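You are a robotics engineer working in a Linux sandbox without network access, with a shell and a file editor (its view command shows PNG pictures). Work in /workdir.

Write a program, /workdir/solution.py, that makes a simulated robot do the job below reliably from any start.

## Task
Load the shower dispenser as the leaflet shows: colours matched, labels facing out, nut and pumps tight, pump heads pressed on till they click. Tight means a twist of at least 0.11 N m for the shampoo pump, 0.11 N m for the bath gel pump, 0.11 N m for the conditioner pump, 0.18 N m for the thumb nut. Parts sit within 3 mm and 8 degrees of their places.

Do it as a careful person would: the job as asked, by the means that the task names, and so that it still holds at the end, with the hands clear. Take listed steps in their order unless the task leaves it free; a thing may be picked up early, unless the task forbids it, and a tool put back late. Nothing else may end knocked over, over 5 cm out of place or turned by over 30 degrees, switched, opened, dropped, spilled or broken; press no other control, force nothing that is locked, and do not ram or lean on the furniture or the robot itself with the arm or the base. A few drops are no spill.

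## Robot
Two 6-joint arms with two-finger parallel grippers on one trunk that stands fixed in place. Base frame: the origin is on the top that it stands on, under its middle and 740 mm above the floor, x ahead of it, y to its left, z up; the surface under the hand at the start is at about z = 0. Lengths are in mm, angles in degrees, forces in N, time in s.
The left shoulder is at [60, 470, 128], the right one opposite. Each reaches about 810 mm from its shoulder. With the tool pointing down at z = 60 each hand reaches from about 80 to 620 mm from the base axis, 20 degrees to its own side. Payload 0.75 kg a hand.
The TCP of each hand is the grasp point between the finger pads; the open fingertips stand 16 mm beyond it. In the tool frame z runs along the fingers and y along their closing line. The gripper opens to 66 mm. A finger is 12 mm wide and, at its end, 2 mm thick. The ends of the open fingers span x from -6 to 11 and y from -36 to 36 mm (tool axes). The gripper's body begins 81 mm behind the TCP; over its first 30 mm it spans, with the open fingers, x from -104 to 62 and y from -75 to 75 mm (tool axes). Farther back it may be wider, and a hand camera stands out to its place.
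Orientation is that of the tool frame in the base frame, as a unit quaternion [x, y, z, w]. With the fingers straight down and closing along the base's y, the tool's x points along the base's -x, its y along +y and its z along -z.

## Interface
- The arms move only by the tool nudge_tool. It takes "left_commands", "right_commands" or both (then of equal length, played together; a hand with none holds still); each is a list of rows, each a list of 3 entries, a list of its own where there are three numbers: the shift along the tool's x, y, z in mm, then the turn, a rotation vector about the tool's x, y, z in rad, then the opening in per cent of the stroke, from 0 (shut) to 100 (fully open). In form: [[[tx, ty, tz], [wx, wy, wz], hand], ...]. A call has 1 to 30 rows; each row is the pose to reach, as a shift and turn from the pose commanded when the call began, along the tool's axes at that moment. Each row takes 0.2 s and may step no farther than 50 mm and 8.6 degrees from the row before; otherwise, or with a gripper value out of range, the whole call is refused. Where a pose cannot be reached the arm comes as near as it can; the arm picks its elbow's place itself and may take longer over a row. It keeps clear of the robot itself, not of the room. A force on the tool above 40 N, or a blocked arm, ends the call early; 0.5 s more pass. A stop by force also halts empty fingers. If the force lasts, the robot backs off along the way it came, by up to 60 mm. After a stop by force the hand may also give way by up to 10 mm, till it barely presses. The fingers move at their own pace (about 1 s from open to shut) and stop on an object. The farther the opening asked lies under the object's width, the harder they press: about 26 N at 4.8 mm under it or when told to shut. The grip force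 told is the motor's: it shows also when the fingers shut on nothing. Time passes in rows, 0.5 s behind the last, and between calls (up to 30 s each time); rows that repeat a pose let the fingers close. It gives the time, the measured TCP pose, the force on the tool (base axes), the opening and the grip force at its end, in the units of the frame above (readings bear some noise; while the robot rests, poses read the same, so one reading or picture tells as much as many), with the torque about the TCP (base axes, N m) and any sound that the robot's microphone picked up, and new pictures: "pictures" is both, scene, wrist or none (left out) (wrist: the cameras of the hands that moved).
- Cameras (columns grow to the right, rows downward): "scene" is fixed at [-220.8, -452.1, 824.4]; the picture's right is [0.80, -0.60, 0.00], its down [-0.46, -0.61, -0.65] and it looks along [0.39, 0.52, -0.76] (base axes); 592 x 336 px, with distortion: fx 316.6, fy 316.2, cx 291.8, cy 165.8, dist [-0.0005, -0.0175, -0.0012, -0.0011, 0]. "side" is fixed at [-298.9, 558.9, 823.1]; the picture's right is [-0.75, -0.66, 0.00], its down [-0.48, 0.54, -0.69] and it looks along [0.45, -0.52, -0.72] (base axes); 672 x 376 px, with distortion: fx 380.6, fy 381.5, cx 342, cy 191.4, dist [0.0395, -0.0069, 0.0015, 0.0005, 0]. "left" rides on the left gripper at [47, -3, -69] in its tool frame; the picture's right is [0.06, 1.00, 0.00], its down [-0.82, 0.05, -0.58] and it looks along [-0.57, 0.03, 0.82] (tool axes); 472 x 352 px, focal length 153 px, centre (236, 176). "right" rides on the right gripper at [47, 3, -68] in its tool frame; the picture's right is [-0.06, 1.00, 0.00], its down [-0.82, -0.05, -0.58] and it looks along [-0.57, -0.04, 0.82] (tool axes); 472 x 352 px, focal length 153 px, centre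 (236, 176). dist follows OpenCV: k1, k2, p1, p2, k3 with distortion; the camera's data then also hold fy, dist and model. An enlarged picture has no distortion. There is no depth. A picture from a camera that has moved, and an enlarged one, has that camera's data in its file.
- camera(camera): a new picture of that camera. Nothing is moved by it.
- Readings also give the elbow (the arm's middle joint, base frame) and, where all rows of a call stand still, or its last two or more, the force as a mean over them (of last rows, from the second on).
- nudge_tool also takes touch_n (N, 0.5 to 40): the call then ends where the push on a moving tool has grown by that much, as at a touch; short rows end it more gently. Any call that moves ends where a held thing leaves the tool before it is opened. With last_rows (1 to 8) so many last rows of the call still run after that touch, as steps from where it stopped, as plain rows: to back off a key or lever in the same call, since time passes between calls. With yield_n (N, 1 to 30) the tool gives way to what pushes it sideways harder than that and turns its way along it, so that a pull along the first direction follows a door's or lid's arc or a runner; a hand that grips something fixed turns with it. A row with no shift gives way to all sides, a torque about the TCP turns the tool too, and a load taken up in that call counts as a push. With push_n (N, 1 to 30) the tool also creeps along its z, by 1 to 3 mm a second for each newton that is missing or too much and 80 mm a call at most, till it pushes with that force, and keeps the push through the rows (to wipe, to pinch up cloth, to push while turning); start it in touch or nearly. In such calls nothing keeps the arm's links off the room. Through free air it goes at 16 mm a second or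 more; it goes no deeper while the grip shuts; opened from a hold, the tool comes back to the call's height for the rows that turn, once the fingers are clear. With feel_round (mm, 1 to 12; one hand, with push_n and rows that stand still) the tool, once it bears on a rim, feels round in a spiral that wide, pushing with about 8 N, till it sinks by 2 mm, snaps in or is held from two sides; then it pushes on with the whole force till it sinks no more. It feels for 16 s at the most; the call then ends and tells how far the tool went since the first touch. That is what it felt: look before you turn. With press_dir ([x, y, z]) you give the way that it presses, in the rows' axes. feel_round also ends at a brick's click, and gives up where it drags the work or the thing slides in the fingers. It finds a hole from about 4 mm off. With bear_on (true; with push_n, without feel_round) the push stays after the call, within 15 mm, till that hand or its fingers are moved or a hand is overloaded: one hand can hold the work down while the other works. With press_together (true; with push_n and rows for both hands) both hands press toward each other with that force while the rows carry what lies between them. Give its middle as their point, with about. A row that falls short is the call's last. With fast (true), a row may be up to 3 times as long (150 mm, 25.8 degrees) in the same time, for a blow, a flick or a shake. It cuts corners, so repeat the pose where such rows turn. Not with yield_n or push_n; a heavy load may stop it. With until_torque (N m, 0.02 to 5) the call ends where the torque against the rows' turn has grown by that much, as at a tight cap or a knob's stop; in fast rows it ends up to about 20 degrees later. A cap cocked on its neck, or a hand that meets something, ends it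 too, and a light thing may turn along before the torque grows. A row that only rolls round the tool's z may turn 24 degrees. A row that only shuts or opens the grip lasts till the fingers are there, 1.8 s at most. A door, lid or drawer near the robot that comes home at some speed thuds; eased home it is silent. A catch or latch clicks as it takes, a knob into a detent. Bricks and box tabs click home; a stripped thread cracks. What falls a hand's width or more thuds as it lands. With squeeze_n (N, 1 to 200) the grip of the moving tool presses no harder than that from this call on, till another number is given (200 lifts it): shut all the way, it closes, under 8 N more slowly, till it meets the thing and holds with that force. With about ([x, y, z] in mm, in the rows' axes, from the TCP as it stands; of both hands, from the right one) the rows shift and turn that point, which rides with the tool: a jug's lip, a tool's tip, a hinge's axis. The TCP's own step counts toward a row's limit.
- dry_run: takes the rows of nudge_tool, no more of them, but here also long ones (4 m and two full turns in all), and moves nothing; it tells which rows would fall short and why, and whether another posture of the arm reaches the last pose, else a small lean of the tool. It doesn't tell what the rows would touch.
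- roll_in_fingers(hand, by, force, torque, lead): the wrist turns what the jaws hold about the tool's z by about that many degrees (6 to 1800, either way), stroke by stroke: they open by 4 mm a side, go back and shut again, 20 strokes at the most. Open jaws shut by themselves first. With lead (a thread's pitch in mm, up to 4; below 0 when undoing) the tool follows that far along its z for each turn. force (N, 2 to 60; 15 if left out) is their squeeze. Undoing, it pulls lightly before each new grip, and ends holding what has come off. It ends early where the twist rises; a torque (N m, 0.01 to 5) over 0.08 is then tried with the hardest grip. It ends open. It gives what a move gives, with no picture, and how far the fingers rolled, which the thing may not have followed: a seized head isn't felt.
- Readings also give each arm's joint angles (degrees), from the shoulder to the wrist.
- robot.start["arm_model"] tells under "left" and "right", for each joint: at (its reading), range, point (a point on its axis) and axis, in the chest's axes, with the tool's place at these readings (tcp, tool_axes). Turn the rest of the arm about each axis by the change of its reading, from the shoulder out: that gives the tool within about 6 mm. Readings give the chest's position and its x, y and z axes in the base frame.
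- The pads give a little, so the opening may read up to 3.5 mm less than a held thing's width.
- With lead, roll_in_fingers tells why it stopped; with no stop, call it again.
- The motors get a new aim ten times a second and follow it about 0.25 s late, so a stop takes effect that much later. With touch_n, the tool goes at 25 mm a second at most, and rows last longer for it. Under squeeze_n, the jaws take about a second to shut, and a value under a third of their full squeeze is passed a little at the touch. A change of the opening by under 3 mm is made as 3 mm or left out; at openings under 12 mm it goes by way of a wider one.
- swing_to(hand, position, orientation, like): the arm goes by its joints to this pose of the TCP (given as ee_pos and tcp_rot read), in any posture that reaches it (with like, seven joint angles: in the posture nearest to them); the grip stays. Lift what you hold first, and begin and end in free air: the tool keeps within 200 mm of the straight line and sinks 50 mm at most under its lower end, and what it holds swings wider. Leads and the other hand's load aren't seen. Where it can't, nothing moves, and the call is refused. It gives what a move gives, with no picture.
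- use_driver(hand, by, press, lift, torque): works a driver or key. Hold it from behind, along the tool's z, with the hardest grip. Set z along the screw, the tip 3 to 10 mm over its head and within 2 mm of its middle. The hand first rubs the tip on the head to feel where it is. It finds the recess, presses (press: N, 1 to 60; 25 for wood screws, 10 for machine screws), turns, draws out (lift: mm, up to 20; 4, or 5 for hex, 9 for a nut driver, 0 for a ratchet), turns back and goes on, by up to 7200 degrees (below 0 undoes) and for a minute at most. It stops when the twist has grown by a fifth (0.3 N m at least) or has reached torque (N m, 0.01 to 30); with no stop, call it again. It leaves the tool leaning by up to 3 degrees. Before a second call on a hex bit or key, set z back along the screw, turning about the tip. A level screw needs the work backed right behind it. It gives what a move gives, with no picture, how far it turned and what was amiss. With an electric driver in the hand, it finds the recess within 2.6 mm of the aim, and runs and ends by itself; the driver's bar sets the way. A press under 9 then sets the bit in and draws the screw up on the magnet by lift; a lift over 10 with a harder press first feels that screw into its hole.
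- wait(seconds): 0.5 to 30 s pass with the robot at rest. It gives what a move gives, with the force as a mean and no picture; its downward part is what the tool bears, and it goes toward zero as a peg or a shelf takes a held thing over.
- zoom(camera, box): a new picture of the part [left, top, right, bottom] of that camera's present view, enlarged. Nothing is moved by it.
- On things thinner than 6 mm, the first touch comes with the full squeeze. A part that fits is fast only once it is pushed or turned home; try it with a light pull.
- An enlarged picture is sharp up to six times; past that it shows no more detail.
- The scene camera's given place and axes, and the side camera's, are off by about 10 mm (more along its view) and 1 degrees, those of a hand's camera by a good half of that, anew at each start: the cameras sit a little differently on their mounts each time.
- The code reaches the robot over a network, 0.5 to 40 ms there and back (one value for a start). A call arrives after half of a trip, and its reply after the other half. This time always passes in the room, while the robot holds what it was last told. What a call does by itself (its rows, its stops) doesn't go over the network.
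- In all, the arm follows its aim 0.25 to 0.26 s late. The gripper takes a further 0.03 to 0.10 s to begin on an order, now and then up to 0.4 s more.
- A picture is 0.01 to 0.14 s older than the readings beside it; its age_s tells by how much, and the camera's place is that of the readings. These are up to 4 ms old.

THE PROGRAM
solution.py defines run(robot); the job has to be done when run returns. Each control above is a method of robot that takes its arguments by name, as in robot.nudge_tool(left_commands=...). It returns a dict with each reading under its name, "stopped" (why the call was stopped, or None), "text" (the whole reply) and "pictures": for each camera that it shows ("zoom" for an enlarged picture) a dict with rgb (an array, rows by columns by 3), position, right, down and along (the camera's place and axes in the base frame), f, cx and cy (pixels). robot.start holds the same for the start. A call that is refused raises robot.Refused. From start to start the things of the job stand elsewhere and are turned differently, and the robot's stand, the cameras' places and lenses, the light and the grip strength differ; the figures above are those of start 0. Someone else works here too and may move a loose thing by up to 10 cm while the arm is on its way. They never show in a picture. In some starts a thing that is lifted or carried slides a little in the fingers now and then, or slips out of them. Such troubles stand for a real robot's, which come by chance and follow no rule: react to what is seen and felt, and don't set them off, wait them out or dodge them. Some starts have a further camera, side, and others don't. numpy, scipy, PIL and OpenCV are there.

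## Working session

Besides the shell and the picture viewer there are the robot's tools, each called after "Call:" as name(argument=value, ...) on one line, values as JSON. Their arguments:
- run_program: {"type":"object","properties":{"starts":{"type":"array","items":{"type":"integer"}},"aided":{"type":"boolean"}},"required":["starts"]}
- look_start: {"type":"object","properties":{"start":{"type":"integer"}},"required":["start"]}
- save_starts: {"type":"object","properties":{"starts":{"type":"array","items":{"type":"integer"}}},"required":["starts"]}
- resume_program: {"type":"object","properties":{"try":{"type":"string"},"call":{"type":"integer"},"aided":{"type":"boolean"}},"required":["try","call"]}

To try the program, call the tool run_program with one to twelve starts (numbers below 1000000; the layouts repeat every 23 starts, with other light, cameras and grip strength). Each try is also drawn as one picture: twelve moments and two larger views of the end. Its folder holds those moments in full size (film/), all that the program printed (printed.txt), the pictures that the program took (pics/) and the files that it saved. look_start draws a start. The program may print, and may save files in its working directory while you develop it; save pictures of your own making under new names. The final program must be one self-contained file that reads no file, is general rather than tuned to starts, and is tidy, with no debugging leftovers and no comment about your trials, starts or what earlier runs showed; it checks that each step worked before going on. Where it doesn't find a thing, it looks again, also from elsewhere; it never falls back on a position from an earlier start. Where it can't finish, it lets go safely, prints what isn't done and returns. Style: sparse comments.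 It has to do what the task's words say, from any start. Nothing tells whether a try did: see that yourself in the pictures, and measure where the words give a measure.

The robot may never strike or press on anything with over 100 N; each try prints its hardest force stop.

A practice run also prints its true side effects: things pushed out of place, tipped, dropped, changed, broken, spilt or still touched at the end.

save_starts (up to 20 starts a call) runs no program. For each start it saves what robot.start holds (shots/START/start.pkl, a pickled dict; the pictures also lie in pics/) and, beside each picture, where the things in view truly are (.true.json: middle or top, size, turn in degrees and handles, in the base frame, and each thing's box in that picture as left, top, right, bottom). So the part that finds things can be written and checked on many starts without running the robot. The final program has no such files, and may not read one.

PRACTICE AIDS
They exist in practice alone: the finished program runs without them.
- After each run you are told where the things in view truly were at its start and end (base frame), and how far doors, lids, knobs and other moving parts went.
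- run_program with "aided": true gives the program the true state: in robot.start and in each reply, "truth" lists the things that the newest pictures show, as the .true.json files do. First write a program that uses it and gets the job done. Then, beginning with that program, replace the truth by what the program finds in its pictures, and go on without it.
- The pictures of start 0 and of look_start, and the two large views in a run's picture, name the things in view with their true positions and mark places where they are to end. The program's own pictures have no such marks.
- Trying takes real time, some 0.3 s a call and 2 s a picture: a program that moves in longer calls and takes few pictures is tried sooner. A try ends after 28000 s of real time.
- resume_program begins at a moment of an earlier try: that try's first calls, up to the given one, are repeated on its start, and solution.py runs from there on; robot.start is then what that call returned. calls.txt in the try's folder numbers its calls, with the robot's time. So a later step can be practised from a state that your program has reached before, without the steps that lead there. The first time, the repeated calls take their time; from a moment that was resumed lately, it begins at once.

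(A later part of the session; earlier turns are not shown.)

```bash
cd /workdir && wc -l src/*.py && cat src/job.py
```

```text
  290 src/arm.py
  103 src/calib.py
  278 src/cell.py
  104 src/dev.py
   10 src/devlog.py
   41 src/devvis.py
   65 src/find.py
   94 src/geo.py
  531 src/job.py
   35 src/kin.py
  100 src/shapes.py
  335 src/vis.py
 1986 total
from cell import *


# ---------------------------------------------------------------- the job

def fitting(mouth, rest, stages, side, angle, pitch=None, grip=None, twist=None, slow=None):
    """Heights over the seat where a part meets its mate and where it comes to rest; stops over the mouth; the aim's tolerance."""
    return SimpleNamespace(**locals())


FITTINGS = {
    'bottle': fitting(26.8, 0, (30, 8, 3), 0.9, 1.0),
    'yoke': fitting(20.5, 0, (28, 8, 3), 0.55, 0.4),
    'nut': fitting(10.5, 5.9, (28, 10, 3), 0.7, 1.0, pitch=1, grip=21.0, twist=0.18, slow=0.1),
    'pump': fitting(15.6, 9.6, (120, 108, 24, 3), 0.7, 1.0, pitch=3, grip=20.5, twist=0.11, slow=2.2),
    'head': fitting(12.5, 4.5, (30, 10, 3), 0.55, 1.0),
}
MATES = {'pump': 'bottle', 'head': 'pump'}
SEARCH = (0, 0), (0, 0), (1.5, 0), (-1.5, 0), (3, 0), (0, 1.2), (0, -1.2)
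AFFORDABLE, ENGAGED = 30, 100


def upright(T, z):
    return pose([*T[:2, 3], z], rz(heading(T)))


def fallen(T):
    return lean(T) > 45


def lift(part, T):
    """How far a part at this pose must rise to be clear."""
    return RACK_TOP + 2 if part.sort == 'pump' and not fallen(T) else 40


class Job(Cell):
    def mate(self, part):
        return self.parts.get((MATES.get(part.sort), part.tint))

    def seat(self, part):
        """Where the part belongs, in the base's frame."""
        if part.sort == 'bottle':
            return pose([0, self.pocket[part.tint], FLOOR])
        if part.sort == 'yoke':
            holes = np.array([(0, self.pocket[t]) for t in COLOURS] + [(STUD_X, 0)])
            pegs = np.array([apply(self.parts['bottle', t].fitted, [0, 0, NECK])[:2] for t in COLOURS] + [(STUD_X, 0)])
            A = np.vstack([[[1, 0, -y], [0, 1, x]] for x, y in holes])
            x, y, turn = np.linalg.lstsq(A, (pegs - holes).ravel(), rcond=None)[0]
            return pose([x, y, FLOOR + SHOULDER], rz(turn))
        if part.sort == 'nut':
            return pose([STUD_X, 0, FLOOR + SHOULDER + 5])
        top = NECK if part.sort == 'pump' else STEM.points[:, 2].max()
        return pose(apply(self.mate(part).fitted, [0, 0, top - FITTINGS[part.sort].mouth]))

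    def dispenser(self, *but):
        """The base and what is fitted on it."""
        return [self.base] + [t for p in self.things(*but) if getattr(p, 'fitted', None) is not None for t in p.pieces()]

    # ------------------------------------------------------------ planning

    def stance(self, arm, part, T, rise, opening):
        """The cost of having the hand at this pose: nearness to obstacles, to the arm's foot and to the ends of its reach."""
        slack, P = min(arm.slack(T), arm.slack(shifted(T, rise * UP))), hand_points(round(opening))
        foot, sole = SHUNNED.distance(apply(T, P)).min(), apply(T, P)[:, 2].min() + 6 * (part.sort == 'yoke')
        if slack < 0.5 or foot < -10:
            return np.inf
        gaps = np.minimum(self.room(arm, T, P, part), self.room(arm, shifted(T, 30 * UP), P, part))
        room = min(gaps[:-1].min(), *(STAND.distance(apply(T, P) + z * UP).min() for z in (70, 120, 170)))
        return ((max(0, 14 - room) / 5) ** 2 + 20 * max(0, 1.5 - min(room, sole)) + max(0, 5 - sole) + max(0, -gaps[-1]) / 12
                + max(0, 15 - foot) / 3 + 4 / (1 + slack) + (arm.ik(T)[5] / 1.6) ** 2)

    def plan(self, part, start, goals, rise, grasps, ceiling=AFFORDABLE):
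        """The cheapest way from a pose of a part to one of the goals, given as (cost, pose): its arm, grasp and goal."""
        costs = {}

        def key(arm, T):
            return arm.name, (T.round(2) + 0.0).tobytes()

        def stance(arm, T, rise, limit):
            slant = ((180 - lean(T)) / 20) ** 2
            if slant < min(limit, 11) and key(arm, T) not in costs:
                costs[key(arm, T)] = slant + self.stance(arm, part, T, rise, grasp.opening - 6)
            return costs.get(key(arm, T), np.inf)

        start = shifted(start, UP * (part.kind.level - start[2, 3]) * (part.sort != 'yoke' and not fallen(start)))
        while True:
            best = SimpleNamespace(cost=ceiling, arm=None)
            for grasp, arm in itertools.product(grasps, self.arms):
                T = start @ grasp.skew @ grasp.T
                cost = grasp.cost + stance(arm, T, lift(part, start), best.cost - grasp.cost)
                if cost < best.cost:
                    cost += sum(3 for a, old in part.tried if a is arm and norm(gap(old, T) / np.repeat([20, 0.3], 3)) < 1)
                for extra, goal in goals if cost < best.cost else ():
                    total = cost + extra + stance(arm, goal @ grasp.T, rise, best.cost - cost - extra)
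                    if total < best.cost:
                        best = SimpleNamespace(cost=total, arm=arm, grasp=grasp, goal=goal, ends=(T, goal @ grasp.T))
            if best.arm is None:
                return None
            barred = next((T for T in best.ends if not best.arm.reaches(T)), None)
            if barred is None:
                return best
            costs[key(best.arm, barred)] = np.inf

    def plan_to_seat(self, part, start, ceiling=AFFORDABLE):
        fitting, seat = FITTINGS[part.sort], self.calib.base @ self.seat(part)
        goals = [(0, seat @ pose(R=rz(rad(a)))) for a in part.kind.turns]
        return self.plan(part, start, goals, fitting.mouth + fitting.stages[0], part.kind.grasps, ceiling)

    def free_spots(self, part):
        """Places on the table for a part, as (cost, pose); roomy ones near it and near the base are cheapest."""
        around = np.vstack([ring(norm(part.shape.points[:, :2], axis=1).max() + 20, 3), [0, 0, 3]])
        spots = []
        for p in itertools.product(range(20, 301, 40), range(-320, 321, 40), [0]):
            room = min(self.gaps(around + p, part).min(), STAND.distance(around + p, 80).min() - 40)
            if room > 8:
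                spots.append((max(0, 40 - room) / 8 + (norm(p - part.T[:3, 3]) + norm(p - self.calib.base[:3, 3])) / 300, p))
        spots.sort()
        return [(cost + abs(yaw), pose(p, rz(heading(self.calib.base) + yaw)))
                for cost, p in spots[:4] + spots[4:28:4] for yaw in rad([0, 45, -45, 90, -90])]

    def relay(self, part):
        """Set a part down on a free spot from which it can go to its seat; False if there is none."""
        goals = self.free_spots(part)
        for _ in range(12):
            way = self.plan(part, part.T, goals, 40, [*part.kind.grasps, *part.kind.spare])
            if way is None:
                break
            if self.plan_to_seat(part, way.goal, AFFORDABLE / 2):
                self.take(way.arm, part, way.grasp)
                self.set_down(way.arm, way.goal)
                return True
            goals = [g for g in goals if g[1] is not way.goal]
        return False

    # ------------------------------------------------------------ picking up

    def inspect(self, part):
        """Look at a loose part from above."""
        arm, yoke = self.nearest(part.T[:3, 3]), part.sort == 'yoke'
        top = apply(part.T, [0, 0, part.shape.points[:, 2].max()])
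        self.visit(arm, top, (260 if yoke else 190) * UP)
        self.look(arm, part, spread(6, 5, 7, 5) if yoke else spread(6, 0.5, 0.2, 10), rough=True)
        pic = self.look(arm, part, spread(2, 3, 3, 2) if yoke else spread(2, 0.5, 0.2, 2))
        if yoke:
            spots = np.stack(np.meshgrid(*(c + np.arange(-100, 100, 3.0) for c in part.T[:2, 3]), 14.0), -1).reshape(-1, 3)
            wood = in_view(pic, spots, self.things()) & (pic.sample(pic.mask('wood'), pic.project(spots)[None])[0] > 0.6)
            self.rest = [Patch(spots[wood, :2], 14)]
        if part.sort == 'bottle':
            self.find_label(arm, part)

    def label_signs(self, part, pics):
        """For each face of a bottle: its pose, how much paler its middle is than its ends, and how well it was seen."""
        spots = np.array([[(-21, y, z) for y in (-12, -4, 4, 12) for z in zs] for zs in ((44, 58, 88), (30, 34, 97))]).reshape(-1, 3)
        faces, signs, seen = [part.T @ pose(R=rz(k * np.pi / 2)) for k in range(4)], np.zeros(4), np.zeros(4)
        for (k, T), pic in itertools.product(enumerate(faces), pics):
            P = apply(T, spots)
            way = pic.eye - P.mean(0)
            weight = -T[:3, 0] @ way / norm(way) ** 2 * 300
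            free = in_view(pic, P, self.things(part)).reshape(2, -1)
            if weight > 0.2 and free.mean(1).min() > 0.6:
                pale = np.log(pic.rgb[..., 1] + 4) - 0.6 * pic.mask(part.tint)
                label, band = np.average(pic.sample(pale, pic.project(P)[None]).reshape(2, -1), 1, free)
                signs[k], seen[k] = signs[k] + weight * (label - band), seen[k] + weight
        self.note(part, signs / (seen + 0.1), seen)
        return faces, signs / (seen + 0.1), seen

    def find_label(self, arm, part):
        """Turn the bottle's frame to the face with the label."""
        pics, visits = part.shots + [arm.snap()], np.zeros(4)
        for _ in range(5):
            faces, signs, seen = self.label_signs(part, pics)
            if np.sort(signs)[-1] > 0.25 + max(0, np.sort(signs)[-2]):
                part.T = faces[signs.argmax()]
                return
            k = np.argmin(seen + visits - [0.1 * T[:3, 0] @ self.calib.base[:3, 0] for T in faces])
            visits[k] += 2
            self.visit(arm, apply(part.T, [0, 0, 70]), 190 * UP - 130 * faces[k][:3, 0])
            self.look(arm, part, spread(2, 0.5, 0.2, 2))
            pics.append(arm.snap(part.corners()))
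        raise Lost(f'the label of the {part.name} is not to be seen')

    def take(self, arm, part, grasp):
        """Come down round the part, shut the fingers and lift it clear."""
        width, pad, yoke, approach = grasp.width, grasp.pad * UP, part.sort == 'yoke', grasp.skew @ grasp.T
        part.tried.append((arm, part.T @ approach))
        self.go(arm, arm.above(part.T @ approach, 40), opening=grasp.opening)
        for rise in (40 if part.sort == 'bottle' else 28), 6:
            self.look(arm, part, spread(3, 2, 1.5, 2) if yoke else spread(3, 0.5, 0.2, 2))
            goal = arm.above(part.T @ approach, rise)
            arm.must(arm.move(goal, 15))
            arm.settle(goal, side=1.5, height=2.5, angle=2, tries=3)
        self.look(arm, part, spread(1.5, 1.5, 1, 1) if yoke else spread(1.5, 0.5, 0.2, 1))
        goal = part.T @ approach
        if yoke:
            arm.settle(shifted(goal, 6 * UP), side=0.8, height=2)
            arm.set_opening(width + 6)
            goal = goal @ pose([0, 0, min(0, apply(goal, hand_points(round(width + 6)))[:, 2].min() - part.corners()[:, 2].min() + 1)])
        arm.must(arm.move(goal, 6))
        arm.settle(goal, pad, side=0.7, height=0.8, tries=5)
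        arm.set_opening(0)
        if abs(arm.opening - width + 1.5) > 4:
            raise Lost(f'the fingers missed the {part.name}')
        hold = inv(arm.T) @ part.T
        centring = gap(inv(grasp.T), hold) * [0, 1, 0, 1, 0, len(part.kind.turns) == 1]
        arm.held, arm.grasp, arm.hold = part, grasp, motion(-centring, pad) @ hold
        arm.hold[1, 3] -= apply(arm.hold @ grasp.T, pad)[1]
        arm.must(arm.move(arm.above(arm.T, lift(part, part.T)), 15))
        self.look_in_hand(arm, [arm.snap(part.focus(arm.T @ arm.hold), 14)])

    def look_in_hand(self, arm, pics, others=()):
        """Measure how the held part sits in the fingers."""
        part, tool = arm.held, pics[0].tool
        axes = np.kron(np.eye(2), tool[:3, :3])
        pieces, pivot = part.pieces(tool @ arm.hold), apply(tool, [0, 0, arm.grasp.pad])
        near, wide = (axes @ np.diag(np.square([x, 1, z, *rad(turns)])) @ axes.T for x, z, turns in ((1, 1, (0.5, 1, 0.6)), (3, 6, (2, 7, 4))))
        found = refit(pieces, pics, near, wide, pivot, [pics[0].fingers, *others])
        if found.share < 0.45 or arm.opening < arm.grasp.width - 6:
            raise Lost(f'the {part.name} has slipped')
        arm.hold = inv(tool) @ found.move @ tool @ arm.hold

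    # ------------------------------------------------------------ putting in place

    def home(self, arm):
        """Look at the held part and the dispenser together; gives the tool's pose with the part on its seat."""
        part, mate, group = arm.held, self.mate(arm.held), self.dispenser()
        mouth = apply(self.calib.base @ self.seat(part), FITTINGS[part.sort].mouth * UP)
        held = Thing(part.shape, arm.T @ arm.hold)
        pics = [arm.snap(np.vstack([t.corners() for t in group])), arm.snap(part.focus(held.T))]
        if part.sort != 'yoke':
            pics.append(arm.snap(mouth + ring(26, 0, n=8)))
        self.look_in_hand(arm, pics[1:] if part.sort != 'yoke' else pics, [mate.at(arm.drift @ mate.T)] if part.sort == 'pump' else [])
        held.T = pics[0].tool @ arm.hold
        cov = 3 * self.calib.doubt(pics[0], mouth, base=True) + spread(1, 1.5, 0.4, 0.3)
        found = refit([t.at(arm.drift @ t.T) for t in group], pics[::2], cov, cov + spread(3, 3, 0.7, 0.5), mouth, [pics[0].fingers, held])
        if found.share < 0.45:
            raise Trouble(f'the place for the {part.name} is not to be made out')
        arm.drift = found.move @ arm.drift
        if mate:
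            T, others = arm.drift @ mate.T, [t.at(arm.drift @ t.T) for t in self.dispenser(mate)]
            found = fit(mate.pieces(T), pics[2:], spread(0.4, 0.02, 0.02, 0.5), mouth, [pics[0].fingers, held] + others)
            if found.share > 0.6 and found.count > 100:
                mate.fitted = inv(arm.drift @ self.calib.base) @ found.move @ T
        return arm.drift @ self.calib.base @ self.seat(part) @ arm.turn @ inv(arm.hold)

    def line_up(self, arm, stages, aside):
        """Bring the held part to just above its mouth; gives the tool's pose with the part on its seat."""
        fitting, home = FITTINGS[arm.held.sort], shifted(self.home(arm), aside)
        for stage in stages:
            rise, slack = (fitting.mouth + stage) * UP, 1 if stage == stages[-1] else 1.5
            for _ in range(4):
                tip = arm.hold[:3, 3]
                if abs(arm.miss(shifted(home, rise), tip)[2]) > 3:
                    arm.must(arm.move(shifted(home, rise), 12))
                arm.settle(shifted(home, rise), tip, 0.8 * slack * fitting.side, 1.2 * slack ** 2, slack * fitting.angle)
                home = shifted(self.home(arm), aside)
                miss = arm.miss(shifted(home, rise), tip)
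                if norm(miss[:2]) < slack * fitting.side and deg(norm(miss[3:])) < 1.5 * slack * fitting.angle:
                    break
        return home

    def slide_in(self, arm, home):
        """Lower the held part through its mouth till it rests; False if it catches on the way."""
        fitting = FITTINGS[arm.held.sort]
        for rise in np.linspace(fitting.mouth, fitting.rest - 1.5, 3 + int((fitting.mouth - fitting.rest) / 9))[1:]:
            arm.must(arm.move(shifted(home, rise * UP), 4))
            height = -arm.miss(home, arm.hold[:3, 3])[2]
            self.note(arm.held, rise, height)
            if height > max(rise + 4.5, fitting.rest + min(6, 0.6 * (fitting.mouth - fitting.rest))):
                return False
        return True

    def bring(self, part):
        """Fetch a part and lower it onto its mate; gives the arm and the tool's pose with the part on its seat."""
        for _ in range(4):
            self.locate(part)
            self.inspect(part)
            way = self.plan_to_seat(part, part.T)
            if way or part.sort == 'pump' or not self.relay(part):
                break
        way, fitting = way or self.plan_to_seat(part, part.T, 3 * AFFORDABLE), FITTINGS[part.sort]
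        if way is None:
            raise Trouble(f'no hand can bring the {part.name} to its place')
        arm, arm.turn = way.arm, inv(self.calib.base @ self.seat(part)) @ way.goal
        self.take(arm, part, way.grasp)
        self.go(arm, shifted(self.calib.base @ self.seat(part) @ arm.turn @ inv(arm.hold), (fitting.mouth + fitting.stages[0]) * UP))
        arm.drift, arm.heard, stages = pose(), '', fitting.stages[1:]
        for farther, left in SEARCH:
            home = self.line_up(arm, stages, rz(heading(arm.T)) @ [-farther, left, 0])
            if self.slide_in(arm, home):
                return arm, home
            arm.must(arm.move(shifted(home, (fitting.mouth + 8) * UP), 6))
            stages = stages[-1:]
        raise Trouble(f'the {part.name} does not go in')

    def let_go(self, arm, rise=45):
        part = arm.held
        arm.rest_at(arm.T)
        arm.set_opening(arm.grasp.width + 8)
        part.T, part.shots, arm.held = arm.T @ arm.hold, [], None
        arm.must(arm.move(shifted(arm.T, rise * UP), 15))

    def set_down(self, arm, T):
        """Stand the held part at this pose on the table, or hang it in the rack."""
        part = arm.held
        self.go(arm, shifted(T @ inv(arm.hold), lift(part, T) * UP))
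        self.look_in_hand(arm, [arm.snap(part.focus(arm.T @ arm.hold), 14)])
        for rise in lift(part, T), 5:
            goal = shifted(T @ inv(arm.hold), rise * UP)
            arm.must(arm.move(goal, 12))
            arm.settle(goal, arm.hold[:3, 3], 1.0, 2.0, 1.5, 4)
        arm.move(shifted(goal, -7 * UP), 3)
        self.let_go(arm)
        part.T = T

    # ------------------------------------------------------------ checking

    def view(self, arm, part):
        """A close picture of a part on the dispenser, with its camera placed by the rest of the dispenser."""
        group, pivot = self.dispenser(part), apply(part.T, part.kind.shape.points.mean(0))
        pics = [arm.snap(np.vstack([t.corners() for t in group])), arm.snap(part.focus(), 10)]
        cov = 3 * self.calib.doubt(pics[0], pivot, base=True) + spread(0.7, 1, 0.3, 0.2)
        found = refit(group, pics, cov, cov + spread(3, 3, 0.7, 0.5), pivot, [pics[0].fingers, part])
        arm.drift = found.move if found.share > 0.45 else pose()
        pics[1].T, pics[1].fingers.T = inv(arm.drift) @ pics[1].T, inv(arm.drift) @ pics[1].fingers.T
        return pics[1]

    def measure(self, arm, part, rise):
        """Look at a part on the dispenser from above and from the front; gives its pose in the base's frame."""
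        part.fitted = shifted(self.seat(part), rise * UP)
        others, turn = self.dispenser(part), 0.1 if len(part.kind.turns) > 1 else 2
        part.shots = [self.view(arm, part)]
        self.visit(arm, apply(part.T, [0, 0, part.kind.shape.points[:, 2].mean()]), self.calib.base[:3, :3] @ [-105, 0, 150])
        part.shots.append(self.view(arm, part))
        found = refit(part.pieces(), part.shots, spread(1, 2, 1, turn), spread(3, 6, 5, 3 * turn), None, others)
        self.note(part, found.share, *np.split(gap(inv(self.calib.base) @ found.move @ part.T, self.seat(part)) * [1, 1, 1, 57, 57, 57], 2))
        if found.share < 0.45:
            raise (Trouble if part.turned > ENGAGED else Lost)(f'the {part.name} is not to be seen on the dispenser')
        return inv(self.calib.base) @ found.move @ part.T

    def check(self, arm, part, rise=0.0, play=2.2):
        """Note a part as fitted if it is so high over its seat."""
        T = self.measure(arm, part, rise)
        miss = gap(T, part.fitted)
        if part.turned < ENGAGED and (norm(miss[:2]) > 2.6 or abs(miss[2]) > play or deg(norm(miss[3:])) > 6):
            part.fitted, part.T = None, self.calib.base @ T
            raise Trouble(f'the {part.name} is not on its seat')
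        if part.sort == 'bottle':
            _, signs, seen = self.label_signs(part, part.shots)
            if seen[0] and signs[0] < 0.05:
                part.fitted = None
                raise Trouble(f'the label of the {part.name} does not face out')
        part.fitted = upright(T, part.fitted[2, 3])

    # ------------------------------------------------------------ screwing and pressing

    def height(self, part):
        """How far over its seat a threaded part stands, by the count of its turns."""
        thread = FITTINGS[part.sort]
        return max(0, thread.rest - thread.pitch * part.turned / 360) if thread.pitch else 0

    def screw_grip(self, arm, part, frame=pose()):
        p = apply(frame @ self.calib.base @ self.seat(part), (FITTINGS[part.sort].grip + self.height(part)) * UP)
        return pose(p, frame[:3, :3] @ down(arm.bearing(p)))

    def regrip(self, arm, part, angle):
        """Open, wind the wrist to the angle and take the part afresh."""
        grip = self.screw_grip(arm, part, arm.drift)
        arm.set_opening(part.kind.width + 8)
        arm.reset_aim()
        arm.must(arm.rest_at(grip) and arm.roll(angle))
        arm.set_opening(0)
        if abs(arm.opening - part.kind.width + 1) > 3:
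            raise Trouble(f'the fingers missed the {part.name}')
        return grip

    def bear(self, arm, limit, twist, steps=1):
        """Turn on little by little; True once the wrist has borne the twist at so many steps running."""
        borne = 0
        for angle in np.arange(arm.rolled + 5, min(limit, 168), 5):
            arm.must(arm.roll(angle))
            borne = borne + 1 if arm.twist > twist else 0
            self.note(arm.held, angle)
            if borne == steps:
                return True
        return False

    def draw_up(self, arm, part):
        """Turn a part that is near its seat; True if it comes tight.

        A thread can bind short of the seat and then runs on when borne on from the side, so it must stall from three sides."""
        firm, q, stalls = max(0.21, FITTINGS[part.sort].twist + 0.06), arm.q, []
        for k in range(8):
            arm.must(arm.push(q, rz(2.1 * k) @ [0, -8, -1]))
            if not self.bear(arm, 163, firm):
                break
            stalls.append(arm.rolled)
            self.note(part, k, arm.rolled)
            if k > 1 and np.ptp(stalls[-3:]) < 20:
                return arm.push(q, np.zeros(3)) and self.bear(arm, arm.rolled + 30, firm, 2)
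            arm.must(arm.roll(max(-168, arm.rolled - 25)))
        return False

    def stroke(self, arm, part):
        """Take the part afresh and turn it as far as the wrist goes; True if it comes tight."""
        thread, grip, start = FITTINGS[part.sort], self.regrip(arm, part, -135), arm.rolled
        brisk, tight = min(160, start + 360 * (self.height(part) - thread.slow) / thread.pitch), False
        if brisk > start + 20 and not part.stiff:
            arm.rest_at(shifted(grip, -(2 + thread.pitch / 2) * UP))
            part.stiff = not arm.roll(brisk, 20, until_torque=0.13)
        if arm.rolled < 140 and not arm.lost:
            tight = self.draw_up(arm, part)
        part.turned += max(0, arm.rolled - start)
        self.note(part, tight, part.turned)
        if not arm.lost:
            arm.rest_at(self.screw_grip(arm, part, arm.drift))
        return tight

    def screw(self, part):
        """Turn a part that sits on its thread; gives the arm, and whether the part came tight."""
        thread = FITTINGS[part.sort]
        arm = min(self.arms, key=lambda a: self.stance(a, part, self.screw_grip(a, part), 45, part.kind.width + 10) - 0.2 * (a is self.active))
        for rise in 45, 12:
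            self.go(arm, shifted(self.screw_grip(arm, part), rise * UP), opening=part.kind.width + 10)
            self.view(arm, part)
        grip, part.stiff = self.screw_grip(arm, part, arm.drift), False
        arm.settle(shifted(grip, 12 * UP), side=1, height=2, tries=4)
        arm.must(arm.move(grip, 6))
        arm.settle(grip, side=0.6, angle=1)
        tight = any(self.stroke(arm, part) for _ in range(int(1.25 * thread.rest / thread.pitch) + 4))
        arm.set_opening(part.kind.width + 8)
        arm.must(arm.move(shifted(arm.T, 45 * UP), 15))
        return arm, tight

    def tighten(self, part):
        """Screw a part down and see that it is."""
        thread, (arm, tight) = FITTINGS[part.sort], self.screw(part)
        T, seat = self.measure(arm, part, self.height(part) if tight else thread.rest), self.seat(part)
        height = T[2, 3] - seat[2, 3]
        part.turned, part.fitted = 360 * max(0, thread.rest - height) / thread.pitch, upright(T, seat[2, 3])
        if height > thread.rest - 1:
            part.fitted, part.T, part.turned = None, self.calib.base @ T, 0.0
            raise Trouble(f'the {part.name} does not take its thread')
        if height > 2 or not tight:
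            raise Trouble(f'the {part.name} is not tight')

    def press(self, arm, home):
        """Push the held head down, harder and harder, till it clicks."""
        q, tip = arm.ik(shifted(home, UP)), arm.hold[:3, 3]
        for force in range(3, 28, 3):
            clicked = 'snap' in arm.heard
            arm.send([arm.lean_on(q, -force * UP, tip)] * 2)
            self.note(arm.held, force, -arm.miss(home, tip)[2])
            if clicked:
                break
        return 'snap' in arm.heard

    # ------------------------------------------------------------ the steps

    def load(self, part):
        arm, clicked = self.active, True
        if part.fitted is None:
            arm, home = self.bring(part)
            clicked = part.sort != 'head' or self.press(arm, home)
            self.let_go(arm, 70 if part.sort in ('bottle', 'yoke') else 45)
        self.check(arm, part, self.height(part), 2.2 if clicked else 1.0)
        if FITTINGS[part.sort].pitch:
            self.tighten(part)

    def recover(self, part, trouble):
        """Get the hand free after a mishap."""
        arm = self.active
        if arm is None:
            return
        if arm.held and arm.set_opening(0) is not None and arm.opening > arm.grasp.width - 6:
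            arm.move(shifted(arm.T, 40 * UP), 15)
            return self.set_down(arm, part.T)
        if arm.held:
            part.T = upright(arm.T @ arm.hold, 0)
        arm.held = None
        arm.set_opening(max(arm.opening, part.kind.width + 8))
        arm.move(arm.raised(arm.T, arm.T[2, 3] + 45), 15)
        if isinstance(trouble, Lost):
            part.lose()

    def do(self, part):
        trouble = None
        for _ in range(8):
            try:
                if trouble:
                    self.recover(part, trouble)
                return self.load(part)
            except Trouble as new:
                print(f'{new}; trying again')
                trouble = new
        raise Trouble(f'the {part.name} could not be fitted')

    def steps(self):
        """The parts in the leaflet's order; of a kind, the one that goes farthest first."""
        order = []
        for sort in FITTINGS:
            parts = [p for p in self.parts.values() if p.sort == sort]
            arm = self.nearest(np.mean([p.T[:3, 3] for p in parts if p.T is not None] or [np.zeros(3)], 0))
            order += sorted(parts, key=lambda p: -norm(apply(self.calib.base, [0, self.pocket.get(p.tint, 0), 0]) - arm.shoulder))
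        return order

    def note(self, *a):
        pass

    def withdraw(self):
        """Put down what is still held and take the hand clear."""
        arm = self.active
        for step in lambda: arm.held and self.recover(arm.held, None), lambda: self.park(arm):
            try:
                arm and step()
            except (Trouble, self.robot.Refused) as trouble:
                print(trouble)


def run(robot):
    job = Job(robot)
    left = list(job.parts.values())
    try:
        job.survey()
        left = job.steps()
        while left:
            job.do(left[0])
            left.pop(0)
    except (Trouble, robot.Refused) as trouble:
        print(trouble)
    job.withdraw()
    print('Not done: ' + ', '.join(part.name for part in left) if left else 'The dispenser is loaded.')
```

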